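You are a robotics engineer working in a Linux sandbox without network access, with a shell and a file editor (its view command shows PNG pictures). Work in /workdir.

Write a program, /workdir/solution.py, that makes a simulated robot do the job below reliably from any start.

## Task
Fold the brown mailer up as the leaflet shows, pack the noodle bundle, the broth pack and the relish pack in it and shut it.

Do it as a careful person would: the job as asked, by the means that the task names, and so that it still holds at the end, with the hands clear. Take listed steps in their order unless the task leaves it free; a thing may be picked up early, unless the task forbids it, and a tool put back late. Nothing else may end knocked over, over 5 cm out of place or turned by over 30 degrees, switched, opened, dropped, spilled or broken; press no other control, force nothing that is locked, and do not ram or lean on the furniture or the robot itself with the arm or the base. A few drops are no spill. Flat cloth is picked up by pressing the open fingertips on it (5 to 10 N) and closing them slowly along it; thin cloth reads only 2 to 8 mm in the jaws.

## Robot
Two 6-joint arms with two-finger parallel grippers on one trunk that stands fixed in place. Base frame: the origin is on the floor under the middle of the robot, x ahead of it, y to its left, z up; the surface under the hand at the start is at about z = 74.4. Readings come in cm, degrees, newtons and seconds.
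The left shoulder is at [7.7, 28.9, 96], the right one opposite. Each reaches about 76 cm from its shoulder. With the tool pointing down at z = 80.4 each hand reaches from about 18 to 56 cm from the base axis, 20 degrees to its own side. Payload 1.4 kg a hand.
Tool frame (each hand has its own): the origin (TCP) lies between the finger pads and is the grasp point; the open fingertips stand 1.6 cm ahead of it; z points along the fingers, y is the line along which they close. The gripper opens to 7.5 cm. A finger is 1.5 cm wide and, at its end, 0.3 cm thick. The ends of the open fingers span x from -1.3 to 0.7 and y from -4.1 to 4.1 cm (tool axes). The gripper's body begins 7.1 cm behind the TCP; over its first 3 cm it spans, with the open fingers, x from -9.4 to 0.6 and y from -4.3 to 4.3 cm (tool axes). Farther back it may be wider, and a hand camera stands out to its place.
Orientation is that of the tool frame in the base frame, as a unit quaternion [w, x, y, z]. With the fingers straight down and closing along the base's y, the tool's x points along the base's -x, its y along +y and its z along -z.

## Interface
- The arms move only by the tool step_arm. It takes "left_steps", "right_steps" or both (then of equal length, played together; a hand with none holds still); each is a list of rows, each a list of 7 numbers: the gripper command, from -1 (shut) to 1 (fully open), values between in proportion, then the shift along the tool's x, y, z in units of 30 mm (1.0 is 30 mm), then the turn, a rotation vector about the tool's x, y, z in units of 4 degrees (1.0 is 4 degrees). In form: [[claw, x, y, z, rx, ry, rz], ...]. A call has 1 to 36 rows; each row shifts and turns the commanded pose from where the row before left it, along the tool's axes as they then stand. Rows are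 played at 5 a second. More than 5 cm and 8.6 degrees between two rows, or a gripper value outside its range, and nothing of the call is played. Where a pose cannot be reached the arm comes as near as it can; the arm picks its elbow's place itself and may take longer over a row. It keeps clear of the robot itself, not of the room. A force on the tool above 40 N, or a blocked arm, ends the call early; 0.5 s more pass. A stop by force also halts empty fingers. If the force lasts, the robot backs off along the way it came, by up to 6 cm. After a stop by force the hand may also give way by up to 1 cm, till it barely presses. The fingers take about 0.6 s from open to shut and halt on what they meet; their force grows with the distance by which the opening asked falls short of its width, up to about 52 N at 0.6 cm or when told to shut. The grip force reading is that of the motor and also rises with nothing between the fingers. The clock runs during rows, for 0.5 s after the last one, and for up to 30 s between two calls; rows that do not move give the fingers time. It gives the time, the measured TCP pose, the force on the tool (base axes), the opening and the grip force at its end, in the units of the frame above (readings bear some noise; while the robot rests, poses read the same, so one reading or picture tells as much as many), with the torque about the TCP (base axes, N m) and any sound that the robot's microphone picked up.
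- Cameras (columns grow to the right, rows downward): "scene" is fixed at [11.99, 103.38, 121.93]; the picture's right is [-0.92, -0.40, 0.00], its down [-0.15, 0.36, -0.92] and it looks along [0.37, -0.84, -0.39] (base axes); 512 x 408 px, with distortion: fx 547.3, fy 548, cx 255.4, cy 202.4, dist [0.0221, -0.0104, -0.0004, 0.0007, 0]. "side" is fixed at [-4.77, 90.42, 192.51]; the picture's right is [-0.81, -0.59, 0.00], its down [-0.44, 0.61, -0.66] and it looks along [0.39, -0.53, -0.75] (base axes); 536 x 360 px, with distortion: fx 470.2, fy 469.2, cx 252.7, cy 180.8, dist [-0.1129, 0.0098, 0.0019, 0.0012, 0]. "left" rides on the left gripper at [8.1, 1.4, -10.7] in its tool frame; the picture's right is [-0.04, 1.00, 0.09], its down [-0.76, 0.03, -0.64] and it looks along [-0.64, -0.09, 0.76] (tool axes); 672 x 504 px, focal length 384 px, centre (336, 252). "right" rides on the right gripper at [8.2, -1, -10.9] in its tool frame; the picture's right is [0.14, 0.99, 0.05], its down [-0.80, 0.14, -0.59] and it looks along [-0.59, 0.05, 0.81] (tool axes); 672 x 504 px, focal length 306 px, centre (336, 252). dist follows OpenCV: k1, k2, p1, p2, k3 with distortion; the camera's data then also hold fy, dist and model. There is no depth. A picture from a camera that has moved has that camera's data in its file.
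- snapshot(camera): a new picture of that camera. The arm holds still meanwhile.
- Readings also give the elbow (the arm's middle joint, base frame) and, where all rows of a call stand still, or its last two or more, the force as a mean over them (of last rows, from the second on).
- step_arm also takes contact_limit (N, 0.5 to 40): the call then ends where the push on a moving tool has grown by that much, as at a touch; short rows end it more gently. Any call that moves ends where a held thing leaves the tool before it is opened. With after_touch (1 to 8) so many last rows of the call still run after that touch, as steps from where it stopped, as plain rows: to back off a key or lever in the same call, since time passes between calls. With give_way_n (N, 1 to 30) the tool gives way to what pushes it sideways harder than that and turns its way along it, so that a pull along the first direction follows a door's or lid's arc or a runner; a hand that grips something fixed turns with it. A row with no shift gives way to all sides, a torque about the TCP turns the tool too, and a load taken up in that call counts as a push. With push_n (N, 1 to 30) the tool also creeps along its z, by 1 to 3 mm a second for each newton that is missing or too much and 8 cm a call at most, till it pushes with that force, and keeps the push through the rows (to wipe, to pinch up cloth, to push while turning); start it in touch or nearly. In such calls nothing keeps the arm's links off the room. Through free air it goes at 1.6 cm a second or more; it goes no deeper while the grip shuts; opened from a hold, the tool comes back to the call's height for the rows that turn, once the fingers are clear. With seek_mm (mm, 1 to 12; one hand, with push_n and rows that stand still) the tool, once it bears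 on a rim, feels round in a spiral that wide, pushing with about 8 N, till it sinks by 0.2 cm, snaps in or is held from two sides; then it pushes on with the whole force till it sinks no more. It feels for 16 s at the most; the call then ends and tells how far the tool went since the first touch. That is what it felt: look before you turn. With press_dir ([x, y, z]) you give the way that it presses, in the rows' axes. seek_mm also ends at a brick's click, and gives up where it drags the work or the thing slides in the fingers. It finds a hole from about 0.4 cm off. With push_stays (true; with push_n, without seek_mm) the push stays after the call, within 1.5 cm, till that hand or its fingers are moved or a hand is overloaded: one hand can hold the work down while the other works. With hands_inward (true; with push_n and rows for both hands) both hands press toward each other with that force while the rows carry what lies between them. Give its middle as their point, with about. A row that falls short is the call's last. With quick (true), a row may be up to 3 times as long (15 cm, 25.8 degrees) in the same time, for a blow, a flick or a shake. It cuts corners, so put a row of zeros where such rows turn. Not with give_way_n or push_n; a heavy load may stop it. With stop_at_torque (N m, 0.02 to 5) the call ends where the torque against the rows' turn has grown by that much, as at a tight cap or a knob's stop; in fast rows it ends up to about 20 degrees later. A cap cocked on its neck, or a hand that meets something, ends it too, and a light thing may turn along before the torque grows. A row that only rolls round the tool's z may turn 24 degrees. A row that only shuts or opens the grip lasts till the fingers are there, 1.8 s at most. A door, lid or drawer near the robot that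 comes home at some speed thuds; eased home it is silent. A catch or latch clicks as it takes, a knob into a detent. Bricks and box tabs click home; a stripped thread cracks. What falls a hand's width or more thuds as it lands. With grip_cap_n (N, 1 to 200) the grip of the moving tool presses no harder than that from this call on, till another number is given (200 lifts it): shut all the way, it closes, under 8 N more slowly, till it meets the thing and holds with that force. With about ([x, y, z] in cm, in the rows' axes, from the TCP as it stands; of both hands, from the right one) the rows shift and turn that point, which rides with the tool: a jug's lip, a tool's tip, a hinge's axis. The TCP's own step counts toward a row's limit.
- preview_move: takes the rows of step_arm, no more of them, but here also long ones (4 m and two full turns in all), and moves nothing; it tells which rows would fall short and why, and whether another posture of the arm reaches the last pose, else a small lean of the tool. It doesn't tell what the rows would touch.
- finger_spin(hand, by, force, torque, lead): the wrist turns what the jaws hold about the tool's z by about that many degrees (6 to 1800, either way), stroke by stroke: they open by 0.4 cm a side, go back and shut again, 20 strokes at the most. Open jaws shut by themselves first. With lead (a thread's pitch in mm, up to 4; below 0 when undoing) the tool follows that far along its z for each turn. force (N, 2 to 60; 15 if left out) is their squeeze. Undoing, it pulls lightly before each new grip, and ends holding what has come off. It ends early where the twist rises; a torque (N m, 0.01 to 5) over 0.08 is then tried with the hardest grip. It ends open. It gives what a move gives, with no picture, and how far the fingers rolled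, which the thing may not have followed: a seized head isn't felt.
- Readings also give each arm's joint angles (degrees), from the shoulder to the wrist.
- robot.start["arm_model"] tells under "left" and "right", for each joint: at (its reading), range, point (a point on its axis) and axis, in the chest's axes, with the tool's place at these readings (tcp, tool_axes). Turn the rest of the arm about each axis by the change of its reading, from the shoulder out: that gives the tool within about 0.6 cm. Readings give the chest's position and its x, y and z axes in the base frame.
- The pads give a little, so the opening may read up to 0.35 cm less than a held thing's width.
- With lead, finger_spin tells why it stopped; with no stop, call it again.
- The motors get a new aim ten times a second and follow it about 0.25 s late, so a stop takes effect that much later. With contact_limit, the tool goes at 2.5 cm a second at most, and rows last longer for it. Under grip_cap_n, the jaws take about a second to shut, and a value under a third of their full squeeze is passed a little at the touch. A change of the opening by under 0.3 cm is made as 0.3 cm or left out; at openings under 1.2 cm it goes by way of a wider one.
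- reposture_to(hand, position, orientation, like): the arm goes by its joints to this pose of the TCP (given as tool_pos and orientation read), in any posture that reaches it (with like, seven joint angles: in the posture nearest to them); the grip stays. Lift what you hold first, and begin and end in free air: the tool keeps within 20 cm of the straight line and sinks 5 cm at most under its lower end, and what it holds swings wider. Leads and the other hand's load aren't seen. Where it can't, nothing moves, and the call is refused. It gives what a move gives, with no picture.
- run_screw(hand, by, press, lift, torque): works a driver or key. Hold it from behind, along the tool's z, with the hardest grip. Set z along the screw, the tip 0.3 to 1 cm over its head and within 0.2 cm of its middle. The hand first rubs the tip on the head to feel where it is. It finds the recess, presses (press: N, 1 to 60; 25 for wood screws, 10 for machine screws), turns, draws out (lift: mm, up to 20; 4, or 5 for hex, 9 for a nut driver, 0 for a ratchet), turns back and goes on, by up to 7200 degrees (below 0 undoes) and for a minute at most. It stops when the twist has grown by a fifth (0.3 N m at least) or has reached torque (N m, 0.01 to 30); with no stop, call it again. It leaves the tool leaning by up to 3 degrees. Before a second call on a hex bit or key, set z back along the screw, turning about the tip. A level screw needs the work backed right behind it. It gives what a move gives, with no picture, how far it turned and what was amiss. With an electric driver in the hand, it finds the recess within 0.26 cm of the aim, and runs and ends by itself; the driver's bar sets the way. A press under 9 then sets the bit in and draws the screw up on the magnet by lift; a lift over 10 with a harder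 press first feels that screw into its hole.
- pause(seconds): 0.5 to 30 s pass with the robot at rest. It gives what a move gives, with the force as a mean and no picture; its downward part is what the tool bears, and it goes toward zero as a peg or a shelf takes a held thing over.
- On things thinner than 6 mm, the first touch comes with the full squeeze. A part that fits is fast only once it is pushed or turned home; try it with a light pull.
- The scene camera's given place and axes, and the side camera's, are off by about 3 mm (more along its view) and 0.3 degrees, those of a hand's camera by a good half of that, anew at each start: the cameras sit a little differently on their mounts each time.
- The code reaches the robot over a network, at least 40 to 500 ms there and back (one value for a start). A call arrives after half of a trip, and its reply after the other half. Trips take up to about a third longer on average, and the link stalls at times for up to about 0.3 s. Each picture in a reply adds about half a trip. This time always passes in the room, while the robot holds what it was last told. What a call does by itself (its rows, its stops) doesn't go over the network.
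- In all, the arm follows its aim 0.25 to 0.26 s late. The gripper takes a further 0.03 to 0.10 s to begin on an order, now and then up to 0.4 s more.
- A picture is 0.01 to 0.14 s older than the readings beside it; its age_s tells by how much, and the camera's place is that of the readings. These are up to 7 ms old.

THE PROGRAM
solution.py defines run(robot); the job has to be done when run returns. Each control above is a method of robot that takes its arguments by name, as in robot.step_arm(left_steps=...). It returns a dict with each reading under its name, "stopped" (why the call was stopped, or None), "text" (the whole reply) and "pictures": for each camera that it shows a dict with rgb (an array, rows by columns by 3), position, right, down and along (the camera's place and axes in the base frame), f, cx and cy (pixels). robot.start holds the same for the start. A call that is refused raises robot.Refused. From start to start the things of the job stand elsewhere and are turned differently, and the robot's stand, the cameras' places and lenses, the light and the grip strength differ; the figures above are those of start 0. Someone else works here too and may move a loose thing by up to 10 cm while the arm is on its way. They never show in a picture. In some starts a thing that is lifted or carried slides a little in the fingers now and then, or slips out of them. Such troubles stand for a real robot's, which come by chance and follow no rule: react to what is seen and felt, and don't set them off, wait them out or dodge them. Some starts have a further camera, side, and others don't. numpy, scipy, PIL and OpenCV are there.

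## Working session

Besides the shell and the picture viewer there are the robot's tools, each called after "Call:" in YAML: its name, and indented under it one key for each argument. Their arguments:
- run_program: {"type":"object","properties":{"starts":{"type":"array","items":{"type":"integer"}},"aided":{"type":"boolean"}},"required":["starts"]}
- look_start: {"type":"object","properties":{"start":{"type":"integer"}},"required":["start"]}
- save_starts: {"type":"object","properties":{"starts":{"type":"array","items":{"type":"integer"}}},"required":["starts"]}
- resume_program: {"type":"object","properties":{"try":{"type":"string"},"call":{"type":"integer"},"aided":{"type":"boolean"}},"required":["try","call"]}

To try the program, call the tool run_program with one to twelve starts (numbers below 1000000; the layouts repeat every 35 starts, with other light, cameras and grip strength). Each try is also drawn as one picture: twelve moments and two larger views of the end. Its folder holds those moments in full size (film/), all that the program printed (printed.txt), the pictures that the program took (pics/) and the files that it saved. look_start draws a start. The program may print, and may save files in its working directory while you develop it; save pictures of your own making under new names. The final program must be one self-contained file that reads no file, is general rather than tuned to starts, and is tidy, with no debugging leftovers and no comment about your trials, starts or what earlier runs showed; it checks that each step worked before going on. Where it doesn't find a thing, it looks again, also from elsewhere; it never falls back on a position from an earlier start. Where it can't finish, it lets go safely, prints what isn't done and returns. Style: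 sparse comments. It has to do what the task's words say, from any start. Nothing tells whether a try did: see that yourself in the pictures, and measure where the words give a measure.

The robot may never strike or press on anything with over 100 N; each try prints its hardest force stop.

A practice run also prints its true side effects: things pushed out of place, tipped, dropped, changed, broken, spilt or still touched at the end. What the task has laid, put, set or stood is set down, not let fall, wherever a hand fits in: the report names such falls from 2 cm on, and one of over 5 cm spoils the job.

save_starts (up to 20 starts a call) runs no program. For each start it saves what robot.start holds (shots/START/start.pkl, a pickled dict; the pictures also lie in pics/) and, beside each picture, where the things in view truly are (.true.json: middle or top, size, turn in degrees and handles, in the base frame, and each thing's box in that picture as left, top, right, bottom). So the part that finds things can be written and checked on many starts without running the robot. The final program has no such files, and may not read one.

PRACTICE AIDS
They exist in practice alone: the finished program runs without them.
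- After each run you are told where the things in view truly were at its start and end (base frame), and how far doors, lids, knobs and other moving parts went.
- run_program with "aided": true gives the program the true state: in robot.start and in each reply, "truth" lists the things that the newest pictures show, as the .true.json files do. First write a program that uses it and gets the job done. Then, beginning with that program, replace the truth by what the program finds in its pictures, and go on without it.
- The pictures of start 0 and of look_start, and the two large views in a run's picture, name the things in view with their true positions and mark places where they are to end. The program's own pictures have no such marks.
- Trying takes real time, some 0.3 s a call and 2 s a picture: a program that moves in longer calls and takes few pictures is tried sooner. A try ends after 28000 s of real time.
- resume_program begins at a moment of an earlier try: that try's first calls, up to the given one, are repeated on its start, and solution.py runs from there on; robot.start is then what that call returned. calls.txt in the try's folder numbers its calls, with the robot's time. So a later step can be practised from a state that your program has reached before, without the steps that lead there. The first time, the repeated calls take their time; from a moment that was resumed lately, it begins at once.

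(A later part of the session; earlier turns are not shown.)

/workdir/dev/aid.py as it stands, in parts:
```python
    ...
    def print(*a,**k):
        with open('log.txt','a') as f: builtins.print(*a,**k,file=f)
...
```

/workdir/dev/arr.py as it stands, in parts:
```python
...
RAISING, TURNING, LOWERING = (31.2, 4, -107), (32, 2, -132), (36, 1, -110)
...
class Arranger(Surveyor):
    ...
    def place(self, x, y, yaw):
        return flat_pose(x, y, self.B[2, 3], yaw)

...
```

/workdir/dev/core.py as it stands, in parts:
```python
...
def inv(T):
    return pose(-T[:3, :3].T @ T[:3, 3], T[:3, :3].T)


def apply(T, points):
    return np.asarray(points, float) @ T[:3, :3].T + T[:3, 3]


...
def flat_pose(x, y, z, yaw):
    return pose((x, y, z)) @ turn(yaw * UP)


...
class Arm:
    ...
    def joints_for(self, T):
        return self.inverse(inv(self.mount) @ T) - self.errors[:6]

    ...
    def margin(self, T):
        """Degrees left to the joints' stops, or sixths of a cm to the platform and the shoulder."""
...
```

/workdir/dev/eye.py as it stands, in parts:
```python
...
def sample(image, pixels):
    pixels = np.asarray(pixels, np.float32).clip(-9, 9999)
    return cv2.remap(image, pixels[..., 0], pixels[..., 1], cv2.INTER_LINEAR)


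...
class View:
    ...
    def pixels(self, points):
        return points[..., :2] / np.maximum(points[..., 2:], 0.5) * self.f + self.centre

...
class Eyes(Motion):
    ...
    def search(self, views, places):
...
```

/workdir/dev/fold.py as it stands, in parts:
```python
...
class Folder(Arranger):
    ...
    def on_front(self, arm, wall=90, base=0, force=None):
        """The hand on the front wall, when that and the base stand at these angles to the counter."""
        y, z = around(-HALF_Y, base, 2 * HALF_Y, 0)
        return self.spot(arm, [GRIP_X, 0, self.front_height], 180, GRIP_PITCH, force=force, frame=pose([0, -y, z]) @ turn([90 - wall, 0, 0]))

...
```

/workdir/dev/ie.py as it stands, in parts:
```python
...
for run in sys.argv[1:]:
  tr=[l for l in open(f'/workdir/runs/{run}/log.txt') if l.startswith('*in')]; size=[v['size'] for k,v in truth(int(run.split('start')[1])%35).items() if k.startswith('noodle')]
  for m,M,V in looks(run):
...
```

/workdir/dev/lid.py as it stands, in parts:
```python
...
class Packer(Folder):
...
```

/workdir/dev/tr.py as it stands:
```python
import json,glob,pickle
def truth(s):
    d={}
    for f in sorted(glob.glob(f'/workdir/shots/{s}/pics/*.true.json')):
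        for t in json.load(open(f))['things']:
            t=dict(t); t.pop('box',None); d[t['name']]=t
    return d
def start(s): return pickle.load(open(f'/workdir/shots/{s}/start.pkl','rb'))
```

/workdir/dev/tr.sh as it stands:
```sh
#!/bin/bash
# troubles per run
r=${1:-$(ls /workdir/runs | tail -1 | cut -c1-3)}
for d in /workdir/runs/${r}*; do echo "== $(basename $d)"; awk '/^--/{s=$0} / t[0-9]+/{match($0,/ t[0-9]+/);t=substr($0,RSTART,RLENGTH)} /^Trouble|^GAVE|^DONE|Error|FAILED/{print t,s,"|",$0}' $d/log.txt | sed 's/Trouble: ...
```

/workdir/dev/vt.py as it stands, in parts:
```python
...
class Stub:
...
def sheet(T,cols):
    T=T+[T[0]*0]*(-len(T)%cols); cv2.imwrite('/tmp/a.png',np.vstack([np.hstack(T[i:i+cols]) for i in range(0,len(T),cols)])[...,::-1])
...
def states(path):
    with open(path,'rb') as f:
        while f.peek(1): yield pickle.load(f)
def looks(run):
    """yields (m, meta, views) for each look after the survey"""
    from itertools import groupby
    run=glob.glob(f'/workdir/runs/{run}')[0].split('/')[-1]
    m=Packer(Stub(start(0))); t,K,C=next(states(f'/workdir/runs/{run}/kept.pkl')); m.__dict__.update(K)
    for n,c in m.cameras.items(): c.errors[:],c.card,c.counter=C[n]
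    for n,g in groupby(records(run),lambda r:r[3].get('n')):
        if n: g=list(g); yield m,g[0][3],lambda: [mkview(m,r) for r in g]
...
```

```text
truly, at the end (base frame, cm): brown mailer middle [46.8, -14.6, 80.3], turned -90.0 degrees; noodle bundle middle [44.9, -45.4, 75.5], turned -22.0 degrees; brown mailer inside top [47.1, -14.6, 80.0], turned -90.0 degrees; broth pack middle [40.2, 44.6, 75.4], turned 20.0 degrees; relish pack middle [30.3, -45.0, 75.5], turned -32.0 degrees; brown mailer right front ear middle [41.7, -27.2, 86.8], turned to -1.5 degrees (shut 90.0, open 0.0); brown mailer front wall middle [41.6, -14.6, 86.9], turned to -46.7 degrees (shut 90.0, open 0.0); brown mailer right wall top middle [46.8, -31.6, 80.3], turned to -0.0 degrees (shut 90.0, open 0.0); brown mailer right outer wall middle [46.8, -28.1, 80.3], turned to 0.0 degrees (shut 90.0, open 0.0); brown mailer right inner wall middle [46.8, -35.0, 80.3], turned to -0.0 degrees (shut 90.0, open 0.0); brown mailer right back ear middle [52.0, -27.3, 74.8], turned to 0.0 degrees (shut 90.0, open 0.0); brown mailer left front ear middle [41.7, -2.0, 86.8], turned to -1.3 degrees (shut 90.0, open 0.0); brown mailer left inner wall middle [46.8, 5.8, 80.3], turned to 0.0 degrees (shut 90.0, open 0.0); brown mailer back wall middle [52.2, -14.6, 74.8], turned to 67.5 degrees (shut 90.0, open 0.0); brown mailer left wall top middle [46.8, 2.4, 80.3], turned to 0.0 degrees (shut 90.0, open 0.0); brown mailer right lid wing middle [61.1, -26.2, 75.6], turned to 1.0 degrees (shut 90.0, open 0.0)
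truly, parts that move: brown mailer right back ear turns from 90 (shut) to 0 (open) degrees: 0 at the start, -3.6 to 1 on the way, 0 at the end; brown mailer tuck flap turns from 90 (shut) to 0 (open) degrees: -0 at the start, -0 to 0.3 on the way, 0.3 at the end; brown mailer left lid wing turns from 90 (shut) to 0 (open) degrees: 0 at the start, 0 to 1 on the way, 0.9 at the end; brown mailer right outer wall turns from 90 (shut) to 0 (open) degrees: -0 at the start, -2.2 to 1 on the way, 0 at the end; brown mailer lid turns from 90 (shut) to 0 (open) degrees: -0 at the start, -0 to 23.5 on the way, 7.9 at the end; brown mailer right wall top turns from 90 (shut) to 0 (open) degrees: 0 at the start, 0 to 0 on the way, -0 at the end; brown mailer right inner wall turns from 90 (shut) to 0 (open) degrees: 0 at the start, 0 to 0 on the way, -0 at the end; brown mailer right lid wing turns from 90 (shut) to 0 (open) degrees: 0 at the start, 0 to 1 on the way, 1 at the end

start 12: the program ran to its end; ended at 956 s after 767 calls; force stops 0; side effects: none; picture: runs/061_start12/film.png
truly, at the start (base frame, cm): brown mailer middle [28.4, -6.5, 73.3], turned -79.0 degrees; noodle bundle middle [35.1, 30.2, 73.9], turned 130.0 degrees; brown mailer inside top [28.8, -6.5, 73.5], turned -79.0 degrees; broth pack middle [37.7, -43.1, 73.9], turned 79.0 degrees; relish pack middle [48.5, -29.9, 73.9], turned 134.0 degrees; brown mailer left outer wall middle [25.8, 6.7, 73.3], turned to -0.0 degrees (shut 90.0, open 0.0); brown mailer left wall top middle [25.2, 10.1, 73.3], turned to 0.0 degrees (shut 90.0, open 0.0); brown mailer left back ear middle [34.8, 7.5, 73.3], turned to 0.0 degrees (shut 90.0, open 0.0); brown mailer left front ear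 middle [17.2, 4.2, 73.3], turned to -0.0 degrees (shut 90.0, open 0.0); brown mailer back wall middle [37.3, -4.8, 73.3], turned to -0.0 degrees (shut 90.0, open 0.0); brown mailer front wall middle [19.5, -8.2, 73.3], turned to 0.0 degrees (shut 90.0, open 0.0); brown mailer left inner wall middle [24.5, 13.5, 73.3], turned to 0.0 degrees (shut 90.0, open 0.0); brown mailer right wall top middle [31.6, -23.2, 73.3], turned to 0.0 degrees (shut 90.0, open 0.0); brown mailer right outer wall middle [30.9, -19.8, 73.3], turned to -0.0 degrees (shut 90.0, open 0.0); brown mailer right inner wall middle [32.2, -26.6, 73.3], turned to 0.0 degrees (shut 90.0, open 0.0); brown mailer right back ear middle [39.5, -17.3, 73.3], turned to 0.0 degrees (shut 90.0, open 0.0)
truly, at the end (base frame, cm): brown mailer middle [40.7, 1.4, 73.3], turned -94.0 degrees; noodle bundle middle [40.8, 1.4, 74.2], turned 87.0 degrees; brown mailer inside top [41.1, 1.4, 73.5], turned -94.0 degrees; broth pack middle [40.4, 0.9, 75.7], turned -95.0 degrees; relish pack middle [40.5, 0.4, 77.2], turned -95.0 degrees; brown mailer left wall top middle [41.4, 11.4, 79.7], turned to 80.7 degrees (shut 90.0, open 0.0); brown mailer left front ear middle [38.1, 11.6, 76.4], turned to 89.5 degrees (shut 90.0, open 0.0); brown mailer right wall top middle [40.0, -8.6, 79.7], turned to 80.1 degrees (shut 90.0, open 0.0); brown mailer left outer wall middle [41.4, 11.7, 76.5], turned to 89.6 degrees (shut 90.0, open 0.0); brown mailer left inner wall middle [41.4, 11.0, 76.6], turned to 98.5 degrees (shut 90.0, open 0.0); brown mailer left lid wing middle [41.4, 10.0, 77.1], turned to 103.3 degrees (shut 90.0, open 0.0); brown mailer right front ear middle [36.7, -8.4, 76.4], turned to 89.5 degrees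 (shut 90.0, open 0.0); brown mailer right outer wall middle [40.0, -8.9, 76.5], turned to 89.6 degrees (shut 90.0, open 0.0); brown mailer right inner wall middle [40.0, -8.2, 76.6], turned to 99.1 degrees (shut 90.0, open 0.0); brown mailer left back ear middle [44.6, 11.1, 76.3], turned to 89.5 degrees (shut 90.0, open 0.0); brown mailer right lid wing middle [40.1, -7.3, 77.1], turned to 102.3 degrees (shut 90.0, open 0.0)
truly, parts that move: brown mailer left outer wall turns from 90 (shut) to 0 (open) degrees: -0 at the start, -0.8 to 90.4 on the way, 89.6 at the end; brown mailer left wall top turns from 90 (shut) to 0 (open) degrees: 0 at the start, 0 to 98.2 on the way, 80.7 at the end; brown mailer left back ear turns from 90 (shut) to 0 (open) degrees: 0 at the start, 0 to 149.2 on the way, 89.5 at the end; brown mailer left front ear turns from 90 (shut) to 0 (open) degrees: -0 at the start, -26.8 to 156.7 on the way, 89.5 at the end; brown mailer back wall turns from 90 (shut) to 0 (open) degrees: -0 at the start, -0 to 138.6 on the way, 91.2 at the end; brown mailer front wall turns from 90 (shut) to 0 (open) degrees: 0 at the start, -22 to 146 on the way, 89.2 at the end; brown mailer left inner wall turns from 90 (shut) to 0 (open) degrees: 0 at the start, 0 to 110.7 on the way, 98.5 at the end; brown mailer right wall top turns from 90 (shut) to 0 (open) degrees: 0 at the start, 0 to 98.9 on the way, 80.1 at the end

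start 14: the program ran to its end; ended at 467 s after 327 calls; force stops 1, the hardest at 40 N; side effects: none; picture: runs/061_start14/film.png
truly, at the start (base frame, cm): brown mailer middle [41.8, 16.4, 74.5], turned 19.0 degrees; noodle bundle middle [34.9, 51.9, 75.1], turned -155.0 degrees; brown mailer inside top [41.7, 16.8, 74.6], turned 19.0 degrees; broth pack middle [35.9, -25.0, 75.1], turned -142.0 degrees; relish pack middle [37.6, -12.2, 75.1], turned -53.0 degrees; brown mailer back wall middle [38.8, 25.0, 74.5], turned to -0.0 degrees (shut 90.0, open 0.0); brown mailer lid middle [35.9, 33.3, 74.5], turned to -0.0 degrees (shut 90.0, open 0.0); brown mailer left front ear middle [32.9, 3.8, 74.5], turned to -0.0 degrees (shut 90.0, open 0.0); brown mailer left back ear middle [27.0, 20.6, 74.5], turned to 0.0 degrees (shut 90.0, open 0.0); brown mailer left lid wing middle [25.0, 29.5, 74.5], turned to 0.0 degrees (shut 90.0, open 0.0); brown mailer left inner wall middle [22.6, 9.6, 74.5], turned to 0.0 degrees (shut 90.0, open 0.0); brown mailer left wall top middle [25.8, 10.7, 74.5], turned to 0.0 degrees (shut 90.0, open 0.0); brown mailer right back ear middle [50.8, 29.0, 74.5], turned to 0.0 degrees (shut 90.0, open 0.0); brown mailer right lid wing middle [46.7, 37.2, 74.5], turned to 0.0 degrees (shut 90.0, open 0.0); brown mailer left outer wall middle [29.1, 11.9, 74.5], turned to -0.0 degrees (shut 90.0, open 0.0); brown mailer tuck flap middle [33.0, 41.4, 74.5], turned to -0.0 degrees (shut 90.0, open 0.0)
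truly, at the end (base frame, cm): brown mailer middle [41.5, 1.3, 74.5], turned -89.0 degrees; noodle bundle middle [34.9, 51.9, 75.1], turned -155.0 degrees; brown mailer inside top [41.9, 1.3, 74.6], turned -89.0 degrees; broth pack middle [47.1, -41.8, 75.1], turned 164.0 degrees; relish pack middle [35.1, -42.1, 75.1], turned -23.0 degrees; brown mailer left inner wall middle [41.2, 21.7, 74.7], turned to 1.2 degrees (shut 90.0, open 0.0); brown mailer right inner wall middle [41.8, -19.2, 74.5], turned to -0.1 degrees (shut 90.0, open 0.0); brown mailer left front ear middle [33.4, 13.8, 76.7], turned to -1.3 degrees (shut 90.0, open 0.0); brown mailer left wall top middle [41.3, 18.2, 74.5], turned to 1.2 degrees (shut 90.0, open 0.0); brown mailer right front ear middle [33.8, -11.5, 76.7], turned to 0.0 degrees (shut 90.0, open 0.0); brown mailer right wall top middle [41.8, -15.7, 74.5], turned to -0.2 degrees (shut 90.0, open 0.0); brown mailer left outer wall middle [41.3, 14.8, 74.5], turned to 0.6 degrees (shut 90.0, open 0.0); brown mailer right outer wall middle [41.7, -12.2, 74.5], turned to 0.2 degrees (shut 90.0, open 0.0); brown mailer left lid wing middle [52.2, 12.9, 85.5], turned to 1.1 degrees (shut 90.0, open 0.0); brown mailer left back ear middle [48.5, 14.0, 77.2], turned to 0.2 degrees (shut 90.0, open 0.0); brown mailer right lid wing middle [52.5, -10.1, 85.5], turned to 0.4 degrees (shut 90.0, open 0.0)
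truly, parts that move: brown mailer back wall turns from 90 (shut) to 0 (open) degrees: -0 at the start, -0 to 138.7 on the way, 66 at the end; brown mailer lid turns from 90 (shut) to 0 (open) degrees: -0 at the start, -0.3 to 11 on the way, -0.3 at the end; brown mailer left front ear turns from 90 (shut) to 0 (open) degrees: -0 at the start, -1.4 to 0.1 on the way, -1.3 at the end; brown mailer left back ear turns from 90 (shut) to 0 (open) degrees: 0 at the start, 0 to 1.1 on the way, 0.2 at the end; brown mailer left lid wing turns from 90 (shut) to 0 (open) degrees: 0 at the start, 0 to 1.1 on the way, 1.1 at the end; brown mailer left inner wall turns from 90 (shut) to 0 (open) degrees: 0 at the start, 0 to 1.3 on the way, 1.2 at the end; brown mailer left wall top turns from 90 (shut) to 0 (open) degrees: 0 at the start, 0 to 1.3 on the way, 1.2 at the end; brown mailer right back ear turns from 90 (shut) to 0 (open) degrees: 0 at the start, -2.8 to 0.5 on the way, 0.2 at the end

start 15: the program ran to its end; ended at 496 s after 370 calls; force stops 1, the hardest at 40 N; side effects: kit box left side is still touched; picture: runs/061_start15/film.png
truly, at the start (base frame, cm): brown mailer middle [40.7, 15.5, 73.8], turned 60.0 degrees; noodle bundle middle [38.7, 45.3, 74.4], turned -142.0 degrees; brown mailer inside top [40.3, 15.7, 74.0], turned 60.0 degrees; broth pack middle [31.5, -23.4, 74.5], turned -4.0 degrees; relish pack middle [39.4, -7.8, 74.5], turned 77.0 degrees; brown mailer left inner wall middle [30.4, -2.1, 73.8], turned to 0.0 degrees (shut 90.0, open 0.0); brown mailer right back ear middle [39.3, 30.9, 73.8], turned to 0.0 degrees (shut 90.0, open 0.0); brown mailer back wall middle [32.8, 20.1, 73.8], turned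 to -0.0 degrees (shut 90.0, open 0.0); brown mailer left wall top middle [32.1, 0.8, 73.8], turned to 0.0 degrees (shut 90.0, open 0.0); brown mailer right lid wing middle [30.9, 34.5, 73.8], turned to 0.0 degrees (shut 90.0, open 0.0); brown mailer lid middle [25.1, 24.5, 73.8], turned to -0.0 degrees (shut 90.0, open 0.0); brown mailer left outer wall middle [33.9, 3.8, 73.8], turned to -0.0 degrees (shut 90.0, open 0.0); brown mailer right outer wall middle [47.4, 27.2, 73.8], turned to -0.0 degrees (shut 90.0, open 0.0); brown mailer left front ear middle [42.0, 0.1, 73.8], turned to -0.0 degrees (shut 90.0, open 0.0); brown mailer right wall top middle [49.2, 30.2, 73.8], turned to 0.0 degrees (shut 90.0, open 0.0); brown mailer right inner wall middle [50.9, 33.2, 73.8], turned to 0.0 degrees (shut 90.0, open 0.0)
truly, at the end (base frame, cm): brown mailer middle [18.1, 6.1, 79.9], turned -87.0 degrees; noodle bundle middle [38.7, 45.3, 74.4], turned -142.0 degrees; brown mailer inside top [18.3, 6.1, 79.5], turned -87.0 degrees; broth pack middle [36.3, -42.6, 74.5], turned -24.0 degrees; relish pack middle [49.9, -42.8, 74.5], turned -16.0 degrees; brown mailer left lid wing middle [29.7, 18.4, 77.1], turned to 0.1 degrees (shut 90.0, open 0.0); brown mailer left inner wall middle [17.2, 26.5, 79.9], turned to 0.5 degrees (shut 90.0, open 0.0); brown mailer left wall top middle [17.3, 23.1, 79.9], turned to 0.7 degrees (shut 90.0, open 0.0); brown mailer left outer wall middle [17.4, 19.6, 79.8], turned to 1.6 degrees (shut 90.0, open 0.0); brown mailer left front ear middle [13.4, 18.5, 86.8], turned to 1.2 degrees (shut 90.0, open 0.0); brown mailer right inner wall middle [19.7, -14.2, 80.0], turned to 1.1 degrees (shut 90.0, open 0.0); brown mailer left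 back ear middle [21.5, 18.9, 73.9], turned to -2.0 degrees (shut 90.0, open 0.0); brown mailer tuck flap middle [37.6, 7.3, 81.6], turned to 0.3 degrees (shut 90.0, open 0.0); brown mailer right wall top middle [19.3, -10.8, 80.0], turned to 1.4 degrees (shut 90.0, open 0.0); brown mailer lid middle [30.4, 6.9, 77.1], turned to 31.8 degrees (shut 90.0, open 0.0); brown mailer right outer wall middle [19.0, -7.3, 80.0], turned to 1.1 degrees (shut 90.0, open 0.0)
truly, parts that move: brown mailer left inner wall turns from 90 (shut) to 0 (open) degrees: 0 at the start, -0.2 to 0.5 on the way, 0.5 at the end; brown mailer right back ear turns from 90 (shut) to 0 (open) degrees: 0 at the start, -12 to 1.1 on the way, -5.8 at the end; brown mailer back wall turns from 90 (shut) to 0 (open) degrees: -0 at the start, -0 to 144.7 on the way, 78.9 at the end; brown mailer left wall top turns from 90 (shut) to 0 (open) degrees: 0 at the start, -0.2 to 0.7 on the way, 0.7 at the end; brown mailer right lid wing turns from 90 (shut) to 0 (open) degrees: 0 at the start, 0 to 2.3 on the way, 0.1 at the end; brown mailer lid turns from 90 (shut) to 0 (open) degrees: -0 at the start, -0 to 63.4 on the way, 31.8 at the end; brown mailer left outer wall turns from 90 (shut) to 0 (open) degrees: -0 at the start, -2.4 to 1.9 on the way, 1.6 at the end; brown mailer right outer wall turns from 90 (shut) to 0 (open) degrees: -0 at the start, -2.3 to 3.4 on the way, 1.1 at the end

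start 16: the program ran to its end; ended at 1187 s after 1016 calls; force stops 0; side effects: none; picture: runs/061_start16/film.png
truly, at the start (base frame, cm): brown mailer middle [40.8, -9.2, 75.0], turned -105.0 degrees; noodle bundle middle [60.2, 20.6, 75.7], turned 134.0 degrees; brown mailer inside top [41.2, -9.3, 75.2], turned -105.0 degrees; broth pack middle [38.0, -47.3, 75.7], turned 98.0 degrees; relish pack middle [49.5, -35.9, 75.7], turned -16.0 degrees; brown mailer left front ear middle [35.4, 5.2, 75.0], turned to -0.0 degrees (shut 90.0, open 0.0); brown mailer front wall middle [32.1, -6.9, 75.0], turned to 0.0 degrees (shut 90.0, open 0.0); brown mailer left outer wall middle [44.2, 3.8, 75.0], turned to -0.0 degrees (shut 90.0, open 0.0); brown mailer left wall top middle [45.1, 7.2, 75.0], turned to 0.0 degrees (shut 90.0, open 0.0); brown mailer left inner wall middle [46.0, 10.5, 75.0], turned to 0.0 degrees (shut 90.0, open 0.0); brown mailer right front ear middle [29.0, -19.2, 75.0], turned to -0.0 degrees (shut 90.0, open 0.0); brown mailer left back ear middle [52.6, 0.7, 75.0], turned to 0.0 degrees (shut 90.0, open 0.0); brown mailer back wall middle [49.6, -11.5, 75.0], turned to -0.0 degrees (shut 90.0, open 0.0); brown mailer right outer wall middle [37.4, -22.3, 75.0], turned to -0.0 degrees (shut 90.0, open 0.0); brown mailer right wall top middle [36.5, -25.7, 75.0], turned to 0.0 degrees (shut 90.0, open 0.0); brown mailer right inner wall middle [35.6, -29.0, 75.0], turned to 0.0 degrees (shut 90.0, open 0.0)
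truly, at the end (base frame, cm): brown mailer middle [41.2, 1.2, 75.0], turned -93.0 degrees; noodle bundle middle [41.3, 3.1, 76.0], turned 87.0 degrees; brown mailer inside top [41.6, 1.2, 75.2], turned -93.0 degrees; broth pack middle [40.7, 0.4, 77.6], turned -93.0 degrees; relish pack middle [41.0, 0.7, 79.2], turned 88.0 degrees; brown mailer left wall top middle [41.7, 11.2, 81.4], turned to 80.7 degrees (shut 90.0, open 0.0); brown mailer left front ear middle [38.4, 11.4, 78.1], turned to 89.5 degrees (shut 90.0, open 0.0); brown mailer left outer wall middle [41.7, 11.5, 78.2], turned to 89.6 degrees (shut 90.0, open 0.0); brown mailer right wall top middle [40.7, -8.8, 81.4], turned to 80.2 degrees (shut 90.0, open 0.0); brown mailer left lid wing middle [41.4, 9.8, 79.9], turned to 105.0 degrees (shut 90.0, open 0.0); brown mailer left inner wall middle [41.7, 10.8, 78.3], turned to 98.6 degrees (shut 90.0, open 0.0); brown mailer right outer wall middle [40.6, -9.1, 78.2], turned to 89.6 degrees (shut 90.0, open 0.0); brown mailer left back ear middle [44.9, 11.0, 78.0], turned to 89.5 degrees (shut 90.0, open 0.0); brown mailer right lid wing middle [40.5, -7.5, 79.8], turned to 102.3 degrees (shut 90.0, open 0.0); brown mailer right back ear middle [43.9, -9.0, 78.0], turned to 89.5 degrees (shut 90.0, open 0.0); brown mailer tuck flap middle [35.6, 1.5, 80.1], turned to 96.9 degrees (shut 90.0, open 0.0)
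truly, parts that move: brown mailer left front ear turns from 90 (shut) to 0 (open) degrees: -0 at the start, -21.7 to 153 on the way, 89.5 at the end; brown mailer front wall turns from 90 (shut) to 0 (open) degrees: 0 at the start, -22.6 to 144.2 on the way, 89 at the end; brown mailer left outer wall turns from 90 (shut) to 0 (open) degrees: -0 at the start, -0.9 to 90.4 on the way, 89.6 at the end; brown mailer left wall top turns from 90 (shut) to 0 (open) degrees: 0 at the start, 0 to 98.8 on the way, 80.7 at the end; brown mailer left inner wall turns from 90 (shut) to 0 (open) degrees: 0 at the start, 0 to 109.7 on the way, 98.6 at the end; brown mailer right front ear turns from 90 (shut) to 0 (open) degrees: -0 at the start, -21.7 to 155.7 on the way, 89.5 at the end; brown mailer left back ear turns from 90 (shut) to 0 (open) degrees: 0 at the start, 0 to 150.5 on the way, 89.5 at the end; brown mailer back wall turns from 90 (shut) to 0 (open) degrees: -0 at the start, -0 to 138.4 on the way, 91 at the end
```

```bash
cd /workdir/dev; ./tr.sh 061; cd ../runs; for d in 061_start10 061_start11 061_start15 061_start0; do echo "== $d"; awk '/^front taken/&&!q{print;q=1} /^-- raising the back/{p=1} /^-- setting|^Trouble/{p=0} p' $d/log.txt | grep -vE '^to 13|^--|^left' | sed -E 's/,7[2-5]\.[0-9]\]/]/; s/\[ +/[/g; s/  +/ /g; s/ (L|R)[A-Za-z]+-?[0-9]+//g' | head -14 | cut -c1-150; done
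```

```text
== 061_start0
 t192 raising front wall | a pack slipped out
 t874 packing broth | broth pack slipped out
 t1158 shutting lid | DONE
== 061_start10
 t307 setting front wall upright | a move fell short
 t346 setting front wall upright | mailer keeps moving
 t367 setting front wall upright | mailer keeps moving
 t389 setting front wall upright | mailer keeps moving
 t405 setting front wall upright | GAVE UP setting front wall upright
== 061_start11
 t148 raising front wall | a pack slipped out
 t260 raising front wall | a hand met too much resistance
 t464 raising back wall | back wall does not stay up
 t487 raising back wall | mailer keeps moving
 t509 raising back wall | mailer keeps moving
 t531 raising back wall | mailer keeps moving
 t548 raising back wall | GAVE UP raising back wall
== 061_start12
 t709 packing broth | broth pack slipped out
 t956 shutting lid | DONE
== 061_start14
 t373 setting front wall upright | a hand met too much resistance
 t409 setting front wall upright | mailer keeps moving
 t429 setting front wall upright | mailer keeps moving
 t450 setting front wall upright | mailer keeps moving
 t466 setting front wall upright | GAVE UP setting front wall upright
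== 061_start15
 t207 raising front wall | a hand met too much resistance
 t402 setting front wall upright | a move fell short
 t442 setting front wall upright | mailer keeps moving
 t459 setting front wall upright | a move fell short
 t481 setting front wall upright | right hand cannot reach [17.7 25.7 82.7]
 t496 setting front wall upright | GAVE UP setting front wall upright
== 061_start16
 t561 packing noodle | noodle pack could not be taken
 t1187 shutting lid | DONE
== 061_start5
 t760 packing noodle | noodle pack slipped out
 t1105 shutting lid | DONE
== 061_start6
 t951 shutting lid | DONE
== 061_start8
 t928 shutting lid | DONE
== 061_start10
front taken t249 box[43.7,-4.0]-137/0 |r [6.9 -6. 0.4] F[0 1 11] w0.22/50
*tow e(-0.3,-0.0,-0) t255 box[31.6,4.3]-108/1 B1
up t267 box[35.5,2.8,79.5]-105/69 F4 B69 |r [7.4 2.6 11.8] F[4 -3 2] w0.22/50 |l [-7.1 11.4 0.2] F[0 0 22]
up t269 box[39.4,1.7,79.4]-106/110 F-14 B110 lid1 |r [7.2 10.7 11.5] F[5 -4 6] w0.22/50 |l [-7.1 11.4 0.2] F[0 0 22]
beyond t276 box[41.4,1.3,78.4]-109/128 F-23 B128 |r [7. 13.8 9.8] F[1 -1 5] w0.22/50
turned t278 box[38.9,-3.8,78.0]-132/135 F-21 B134 |r [6.6 13.3 8.9] F[-1 1 3] w0.22/50
to 143 t283 box[39.9,-4.9,78.0]-133/150 B138 lid11 |r [6.8 15.7 7.6] F[2 0 7] w0.22/50
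over t291 box[39.9,-4.9,78.0]-133/150 |r [6.8 15.7 7.6] F[1 0 8] w0.22/50
back t295 box[36.7,-1.3,80.1]-132/82 F-6 B80 lid0 |r [6.4 4.7 12.5] F[3 0 -1] w0.22/50
*back_wall e(-0.0,3.7,1) dB-29 t300 box[29.9,7.5,77.5]-112/177 F-94 B147 lid31
== 061_start11
front taken t414 box[40.8,-4.6]-131/0 |r [6.5 -6.1 0.4] F[0 1 7] w0.22/56
*tow e(-0.2,0.2,-0) t419 box[31.6,3.8]-108/2 F87 B2
up t432 box[35.5,2.3,80.8]-106/72 F1 B70 lid2 |r [7. 2.7 11.9] F[2 -3 2] w0.22/56 |l [-7. 11.5 0.2] F[0 -1 22]
up t434 box[39.2,1.2,80.3]-107/112 F-16 B111 lid1 |r [6.8 10.5 11.2] F[2 -3 5] w0.22/55 |l [-7. 11.5 0.1] F[1 -1 22]
beyond t441 box[41.1,0.7,79.5]-109/129 F-22 B128 |r [6.7 13.4 9.5] F[3 -2 4] w0.22/56
turned t443 box[38.7,-4.0,79.1]-132/134 F-20 B134 |r [6.4 13.2 8.8] F[-1 2 3] w0.22/56
to 143 t448 box[39.6,-5.1,79.1]-133/148 F-16 B138 lid10 |r [6.7 15.4 7.5] F[3 -1 7] w0.22/56
over t456 box[39.7,-5.1,79.1]-133/149 |r [6.7 15.4 7.5] F[1 1 7] w0.22/56
back t460 box[36.2,-1.8,81.1]-132/81 F-5 B79 lid1 |r [6.5 4.5 12.3] F[2 1 -1] w0.19/56
*back_wall e(6.6,3.0,0) dB-155 t464 box[33.6,7.0,79.1]-114/160 F-83 B140 lid21
== 061_start15
front taken t345 box[41.6,-3.2]-130/0 |r [7.3 -6. 0.5] F[1 0 8] w0.24/31
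*tow e(-0.3,0.1,-0) t350 box[32.0,4.5]-108/2 F86 B2
up t362 box[35.7,2.8,79.7]-104/67 F6 B63 lid4 |r [7.7 2.5 11.7] F[5 -4 0] w0.24/32 |l [-7. 11.6 -0. ] F[1 0 22]
up t365 box[39.9,1.8,79.4]-104/111 F-17 B110 lid1 |r [7.2 11. 11.4] F[2 -2 8] w0.23/58 |l [-7. 11.6 -0. ] F[0 0 21]
beyond t372 box[42.2,1.3,78.5]-109/128 F-23 B128 |r [7.1 14.2 9.8] F[2 0 6] w0.20/58
turned t374 box[39.4,-3.3,78.2]-132/135 F-21 B134 |r [6.5 13.3 8.8] F[-2 1 2] w0.20/58
to 143 t378 box[40.5,-4.3,78.1]-134/150 F-17 B138 lid11 |r [6.6 15.7 7.5] F[0 1 8] w0.20/58
over t386 box[40.5,-4.3,78.1]-134/150 |r [6.6 15.6 7.5] F[1 0 6] w0.21/58
back t390 box[36.8,-0.9,80.2]-131/83 F-7 B81 lid1 |r [6.5 4.7 12.4] F[0 0 0] w0.20/58
*back_wall e(5.4,3.8,-1) dB-24 t395 box[32.3,7.2,78.0]-111/172 F-93 B140 lid31
== 061_start0
front taken t399 box[41.1,-3.4]-118/0 |r [7.4 -6.4 0.5] F[1 0 6] w0.25/24
*tow e(-0.1,0.1,-0) t406 box[32.1,4.3]-108/2 F86 B2
up t419 box[36.2,2.6,80.5]-104/70 F3 B66 lid4 |r [7.6 3. 11.9] F[2 -2 1] w0.25/23 |l [-7. 11.6 0.1] F[-1 0 21]
up t422 box[40.1,1.6,80.2]-104/109 F-13 B109 lid1 |r [7.2 10.9 11.4] F[3 -2 6] w0.28/25 |l [-7. 11.6 0. ] F[1 0 22]
beyond t429 box[42.2,1.2,79.4]-108/126 F-20 B126 |r [6.9 13.8 10. ] F[1 0 5] w0.25/23
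turned t431 box[39.5,-3.4,78.9]-131/134 B134 |r [6.5 13.2 8.9] F[-2 1 4] w0.25/23
to 143 t436 box[40.4,-4.4,78.8]-132/149 F-16 B138 lid11 |r [6.7 15.6 7.5] F[0 -1 6] w0.25/23
over t444 box[40.4,-4.4,78.8]-132/149 |r [6.7 15.6 7.5] F[2 0 6] w0.25/23
back t448 box[37.4,-1.4,80.9]-132/81 F-6 B80 lid1 |r [6.4 4.8 12.4] F[-1 0 0] w0.25/23
*back_wall e(0.2,0.1,0) t453 box[37.3,2.3]-109/2 F85 B68
```

```bash
cd /workdir/dev; cat > e3.py <<'E'
from vt import *
m=Packer(Stub(start(0))); R=m.right
for z in 73.2,75:
 for P in [TURNING,(33,2,-132),(33,3,-122),(34,2,-120),LOWERING]:
    m.B=flat_pose(*P[:2],z,P[2])
    print(z,P,[round(R.margin(m.on_front(R,max(a-10,90-a/4),a))) for a in (143,125,85,70,60,50,40,30,15,0)],'hinge ends',apply(m.B,[(10,5.9,0),(-10,5.9,0)])[:,:2].round(1).tolist(), R.joints_for(m.on_front(R,133,143)).round(),R.joints_for(m.on_front(R,80,40)).round())
E
./py e3.py; cd ../runs;  awk '/^-- setting/{p=1} /^Trouble/{p=0} p' 061_start14/log.txt | cut -c1-200; for s in 11 15; do grep -B5 -m1 "Trouble: a hand met" 061_start$s/log.txt | cut -c1-170; done; tail -14 061_start16/log.txt | cut -c1-150
```

```text
73.2 (32, 2, -132) [33, 49, 43, 33, 26, 18, 11, 2, -14, -14] hinge ends [[29.7, -9.4], [43.1, 5.5]] [  9.  46.  88.  55.  43. -35.] [ 63.  18. 121.  22. 105.  10.]
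73.2 (33, 2, -132) [31, 47, 46, 34, 28, 21, 12, 2, -14, -14] hinge ends [[30.7, -9.4], [44.1, 5.5]] [  8.  48.  84.  57.  43. -35.] [ 61.  19. 120.  22. 104.   9.]
73.2 (33, 3, -122) [13, 36, 57, 42, 34, 25, 16, 5, -6, -5] hinge ends [[32.7, -8.6], [43.3, 8.4]] [ 13.  61.  59.  75.  45. -43.] [ 60.  17. 122.  19. 100.  -2.]
73.2 (34, 2, -120) [3, 31, 58, 48, 40, 31, 21, 11, 3, 4] hinge ends [[34.1, -9.6], [44.1, 7.7]] [ 12.  68.  45.  85.  46. -47.] [ 57.  16. 123.  18.  98.  -7.]
73.2 (36, 1, -110) [-30, 12, 61, 55, 53, 48, 40, 34, 30, 31] hinge ends [[38.1, -10.4], [45.0, 8.4]] [ 13.  96.  -9. 118.  49. -58.] [ 50.  15. 125.  16.  91. -22.]
75 (32, 2, -132) [30, 45, 52, 40, 33, 25, 16, 8, -4, -14] hinge ends [[29.7, -9.4], [43.1, 5.5]] [  9.  44.  87.  58.  43. -35.] [ 63.  16. 119.  26. 105.  10.]
75 (33, 2, -132) [28, 44, 55, 45, 37, 29, 21, 13, -4, -14] hinge ends [[30.7, -9.4], [44.1, 5.5]] [  8.  46.  83.  60.  43. -35.] [ 61.  16. 118.  26. 104.   9.]
75 (33, 3, -122) [10, 33, 59, 48, 40, 31, 22, 14, -1, -5] hinge ends [[32.7, -8.6], [43.3, 8.4]] [ 13.  60.  57.  78.  45. -43.] [ 60.  15. 120.  23. 100.  -2.]
75 (34, 2, -120) [0, 28, 60, 54, 45, 36, 28, 19, 6, 4] hinge ends [[34.1, -9.6], [44.1, 7.7]] [ 12.  67.  43.  88.  46. -47.] [ 57.  14. 121.  22.  98.  -7.]
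75 (36, 1, -110) [-33, 8, 60, 57, 56, 51, 42, 35, 30, 31] hinge ends [[38.1, -10.4], [45.0, 8.4]] [ 13.  94. -10. 121.  49. -58.] [ 50.  13. 123.  20.  91. -22.]
-- setting the front wall upright
*tow e(-0.3,-0.1,0) t373 box[40.6,1.1,74.7]-91/2 F85 Li1
  !! 385 stopped in row 1 (left hand): the force on the tool passed its limit at 40 N (the readings are from after the stop); the commanded pose is now the measured one
picked t242 box[41.2,6.5,74.8]135/0 |r [-25.6 26.8 0.7] F[1 0 0] w4.00/7
set down t249 box[41.2,6.5,74.8]135/0 |r [-39.4 33.9 0.8] F[3 1 5] w4.00/7
*noodle False [ 45.8 -45.6] -18 [44.9, -45.4] -22.0 0 0.64
*moved e(-0.1,0.1,-0) t260 box[41.2,6.5,74.8]135/0
  !! 270 stopped in row 27 (right hand): the force on the tool passed its limit at 45 N (the readings are from after the stop); the commanded pose is now the measured one
Trouble: a hand met too much resistance
*moved e(0.1,-0.1,0) t191 box[41.4,9.9,73.8]158/0
slid t201 box[39.1,6.6,73.8]-159/0 |l [10.5 -4.2 0.5] F[-2 -1 9] |r [-0.2 27.8 0.6] F[ 6 0 12]
*slide_blank e(-0.1,0.0,0) t202 box[39.0,6.6,73.8]-159/0
*moved e(-0.2,0.0,-0) t207 box[39.0,6.6,73.8]-159/0
  !! 217 stopped in row 29 (right hand): the force on the tool passed its limit at 40 N (the readings are from after the stop); the commanded pose is now the measured one
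Trouble: a hand met too much resistance
left t1150 box[40.7,1.1,75.0]-92/0 lid-2 tuck99 |l [-2.5 6.3 18.3] F[ 1 -1 4]
stage t1152 box[40.7,1.1,75.0]-92/0 lid6 tuck115 |l [-2.8 4.8 16. ] F[-2 -6 8]
stage t1154 box[40.7,1.1,75.0]-92/0 lid7 |l [-2.7 3.2 16.1] F[1 1 7] w3.94/5
astride t1155 box[40.7,1.1,75.0]-92/0 |l [-2.7 3.2 16.1] F[-1 -1 8]
lid t1157 box[40.7,1.1,75.0]-92/0 B91 lid26 |l [-2.8 -0.1 14.4] F[-1 -1 8]
lid t1159 box[41.0,1.1,75.0]-92/0 lid52 |l [-2.8 -2.9 11.1] F[ 2 -1 4]
lid t1161 box[41.0,1.1,75.0]-92/0 lid60 tuck114 |l [-2.9 -3.6 9.8] F[1 1 2]
lid t1163 box[41.0,1.2,75.0]-92/0 lid69 tuck113 |l [-2.8 -4.1 8.3] F[ 1 -2 4]
pressing t1169 box[41.1,1.2,75.0]-93/0 lid71 tuck111 |r [ 5.4 -0.1 8.8] F[ 0 -1 3]
gone t1174 box[41.2,1.2,75.0]-93/0 F89 tuck102 |r [ 5.4 -0.2 8.9] F[1 0 2]
home t1176 box[41.2,1.2,75.0]-93/0 lid82 tuck97 |r [ 5.5 -0.7 7.3] F[ 3 -1 22]
*shut e(0.1,-0.0,0) dtuck-6 t1178 box[41.2,1.2,75.0]-93/0
*shut e(0.1,-0.0,0) t1187 box[41.2,1.2,75.0]-93/0 Lw105
DONE
```

```bash
cd /workdir/runs; f(){ sed -E 's/,7[2-5]\.[0-9]\]/]/; s/\[ +/[/g; s/  +/ /g; s/ box\[[^ ]*//' | cut -c1-150; }; awk '/^-- packing the noodle/{p=1} /^-- folding the lid/{p=0} p' 061_start16/log.txt | f | awk 'NR<12||NR>24'; for s in 0 5 6 8 12; do grep -E '^\*in|^inside' 061_start$s/log.txt | sed -E 's/ t[0-9]+.*//; s/\[ +/[/g; s/  +/ /g' | tr '\n' '|' | cut -c1-420; echo; done
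```

```text
-- packing the noodle
*station e(0.2,-0.1,0) t561
*noodle True [60.7 20.5] -46 [60.2, 20.6] 134.0 0 0.46
*noodle True [60.7 20.4] -46 [60.2, 20.6] 134.0 0 0.44
*noodle True [60.7 20.5] -46 [60.2, 20.6] 134.0 0 0.45
*noodle True [60.8 20.4] -45 [60.2, 20.6] 134.0 0 0.43
*noodle True [60.7 20.4] -47 [60.2, 20.6] 134.0 0 0.44
*noodle True [60.8 20.5] -45 [60.2, 20.6] 134.0 0 0.43
*noodle True [60.7 20.5] -46 [60.2, 20.6] 134.0 0 0.45
*noodle True [60.7 20.4] -46 [60.2, 20.6] 134.0 0 0.42
*noodle True [60.7 20.5] -45 [60.2, 20.6] 134.0 0 0.44
*broth False [38. -48.] -82 [38.0, -47.3] 98.0 0 1.00
picked t1006 |r [48.9 -1.6 0.5] F[0 1 1] w4.90/5
*moved e(0.0,-0.2,-1) t1012
down t1020 |r [-0. -0.3 2.5] F[0 0 3] w4.90/5
*in n[-2.1 0.2 1.1]-1/0 b[0.6 -0.3 2.7]-1/0
inside [-0.6 -0.22] 0.85 t1026 F90
-- packing the relish
*station e(0.1,-0.1,-1) t1030
*relish False [48.9 -44.3] -19 [48.7, -44.2] -19.0 0 0.95
picked t1044 |r [45.1 9.2 0.6] F[0 1 0] w4.39/6
*moved e(0.0,-0.2,-1) t1048
down t1057 |r [-0.2 -0.4 4.3] F[2 -1 2] w4.39/6
*in n[-2.1 0.2 1.1]-1/0 b[0.6 -0.4 2.7]-1/0 r[0.2 -0.3 4.3]0/0
inside [-0.81 -0.3 ] 0.69 t1063
*in n[0.6 0.1 1.1]1/0|inside [0.38 -0.25] 0.58|*in n[0.6 0.1 1.1]1/0 b[-0.6 -0.1 2.6]1/0|inside [-0.4 -0.02] 0.88|*in n[0.6 0.1 1.1]1/0 b[-0.6 -0.3 2.6]1/0 r[1.1 0.1 4.2]0/0|inside [-1.29 -0.07] 0.95|

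*in n[-1.4 -0. 1.2]0/0|inside [-0.3 -0.27] 0.73|*in n[-1.4 -0. 1.2]0/0 b[0.3 -0.3 2.9]0/0|inside [-0.18 -0.38] 0.74|*in n[-1.4 -0. 1.2]0/0 b[0.3 -0.4 2.9]0/0 r[0.7 -0.4 4.6]-1/0|inside [-0.87 -0.51] 0.79|

*in n[-0.9 0.2 1.1]-2/0|inside [-0.04 -0.15] 0.66|*in n[-0.9 0.2 1.1]-2/0 b[0.6 -0.2 2.6]1/0|inside [-0.78 -0.45] 0.88|*in n[-0.9 0.2 1.1]-2/0 b[0.6 -0.2 2.6]1/0 r[0. -0.3 4.1]0/0|inside [-0.23 -0.7 ] 0.85|

*in n[1. 0.3 1.1]0/0|inside [0.51 0.01] 0.68|*in n[1. 0.3 1.1]0/0 b[-0.1 -0.1 2.8]1/0|inside [-0.06 -0.01] 0.72|*in n[1. 0.3 1.1]0/0 b[-0.4 -0.1 2.8]0/0 r[0.7 0.2 4.4]-2/0|inside [-0.77 0.27] 0.77|

*in n[-0.1 0.2 1. ]1/0|inside [0.37 -0.08] 0.87|*in n[-0.1 0.2 1. ]1/0 b[0.5 -0.1 2.5]0/0|inside [-0.53 -0.1 ] 0.94|*in n[-0.1 0.2 1. ]1/0 b[0.4 -0.2 2.5]-1/0 r[0.9 -0.2 4. ]-1/0|inside [-1.05 -0.26] 0.75|
```

```bash
cd /workdir/dev; cat wh.py; cat > fo.py <<'E'
from vt import *
run,t0,t1=sys.argv[1],float(sys.argv[2]),float(sys.argv[3])
for k,A,r,_ in states(f'/workdir/runs/{run}/state.pkl'):
    if t0<=r['clock']<=t1:
        print(round(r['clock'],1),*[f"{n[0]} {np.round(r[n+'_tool_pos'],1)} F{np.round(r[n+'_ft_force']).astype(int)} q{np.delete(np.round(r[n+'_joint angles']).astype(int),2)} w{r[n+'_grip_width']:.1f}" for n in sys.argv[4:]])
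E
./py fo.py 061_start14 376 386 left; ./py fo.py 061_start11 260 271 right;  ./py fo.py 061_start15 207 218 right
```

```text
# wh.py run t0 t1 : tips in the true box frame per call
from vt import *
run=sys.argv[1]; m=Packer(Stub(start(0))); t,K,C=next(states(f'/workdir/runs/{run}/kept.pkl'))
for k,A,r,_ in states(f'/workdir/runs/{run}/state.pkl'):
    if float(sys.argv[2])<=r['clock']<=float(sys.argv[3]):
        for a in m.arms: a.errors[:]=A[a.name]['errors']; a.read(r)
        B=K['off']@tbox(r); F=tangles(r)
        print('%.0f'%r['clock'],tdict(r)['brown mailer']['tilt'],*[f'{k}{F[k]:.0f}' for k in sys.argv[4:] if k in F],*[f"{a.name[0]}{(inv(B)@a.now)[:3,3].round(1)} F{(B[:3,:3].T@a.force).round().astype(int)} w{a.width:.1f}" for a in m.arms])
377.6 l [43.2  6.3 85.6] F[-2  1  0] q[ 24  27 104  25  54 -61] w0.0
379.4 l [43.4  6.2 77.5] F[0 0 1] q[ 24  38 110   9  54 -62] w0.0
382.3 l [42.6  6.4 76.5] F[-1  1 23] q[ 24  39 110   9  54 -61] w0.0
383.4 l [42.7  6.4 76.6] F[ 0  0 22] q[ 24  39 110   9  54 -61] w0.0
384.6 l [43.2  6.  77.3] F[ 0 -1  2] q[ 24  38 110   8  53 -61] w0.0
260.3 r [ 26.3 -16.2  82.2] F[0 1 0] q[ 35  16 125  40  91  -1] w0.0
263.6 r [ 26.3 -16.2  76.6] F[ 0  1 10] q[ 35  25 128  27  91   0] w0.0
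269.8 r [ 42.8 -22.   76.3] F[0 0 0] q[ 12  37 107  24  91   0] w0.0
270.7 r [ 43.1 -22.   76.3] F[0 0 0] q[ 12  37 107  24  91   0] w0.0
207.1 r [30.2 -6.8 80.5] F[2 2 0] q[ 42  26 114  31  87   0] w0.0
210.3 r [29.5 -7.2 75.6] F[0 0 8] q[ 43  33 117  22  87   0] w0.0
217.2 r [ 39.2 -18.9  75.3] F[-1  0 -1] q[ 18  35 114  20  88   0] w0.0
218.0 r [ 39.2 -18.9  75.3] F[1 0 1] q[ 18  35 114  20  88   0] w0.0
```

```bash
cd /workdir/dev; cat > ie2.py <<'E'
from vt import *
T=[]
for run in sys.argv[1:]:
  tr=[l for l in open(f'/workdir/runs/{run}/log.txt') if l.startswith('*in')]
  for m,M,V in looks(run):
    if M['tag']=='inside' and M['pack']=='noodle':
        m.B=M['B']; v=V()[0]
        g=np.dstack(np.meshgrid(np.arange(-11,11,.07),np.arange(6,-6,-.07),[1.8]))
        px=v.pixels(apply(inv(v.place())@m.B,g)); im=(sample(v.rgb,px)*(.6+.4*sample(v.clear,px)[...,None])).clip(0,255).astype('u1')
        x=float(re.search(r'n\[\s*(\S+)',tr.pop(0))[1]); L=[v['size'][0] for k,v in truth(int(run.split('start')[1])%35).items() if k.startswith('noodle')][0]
        for e in x-L/2,x+L/2: im[:60,int((e+11)/.07)]=(0,255,0)
        cv2.putText(im,run[9:]+v.camera.name,(5,165),0,.5,(0,255,255)); T.append(im)
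sheet(T,4)
E
./py ie2.py 061_start{0,5,6,8,12,16}; ./py fo.py 061_start11 262 271 left | cut -c1-50;  ./py fo.py 060_start2 642 647 left right | cut -c1-120; ./py fo.py 061_start14 382 387 right | cut -c1-50
```

```text
263.6 l [43.7 15.5 76.8] F[-2  0 11] q[ 20  35 111
269.8 l [35.4 12.5 76.9] F[0 0 0] q[ 30  28 121  1
270.7 l [35.4 12.5 76.9] F[0 0 0] q[ 30  28 121  1
643.0 l [34.3  6.7 76. ] F[ 0  3 12] q[ 36  32 117  16  72 -48] w0.2 r [ 39.  -10.7  76.7] F[-2 -7  3] q[ 35  34 113  17
644.2 l [34.3  6.7 76. ] F[0 0 9] q[ 36  32 117  17  72 -48] w0.2 r [ 39.  -10.7  76.6] F[ 1 -3  1] q[ 35  34 112  18 10
645.6 l [34.3  6.7 76. ] F[ 0  0 -1] q[ 37  32 117  16  73 -48] w0.2 r [ 38.2 -10.8  75. ] F[-1  0  2] q[ 34  35 117  12
646.7 l [34.6  7.  76.4] F[ 1 -1 -2] q[ 36  32 117  18  74 -48] w0.2 r [ 38.3 -10.6  75. ] F[ 1  0 -1] q[ 34  35 117  11
382.3 r [34.4 -5.3 77. ] F[ 1  2 -2] q[ 38  28 125
383.4 r [34.5 -5.1 77. ] F[ 0  0 -3] q[ 38  28 125
384.6 r [34.3 -5.1 77. ] F[ 0  0 -1] q[ 38  28 125
386.5 r [34.3 -5.2 77. ] F[0 0 0] q[ 38  28 125   
```

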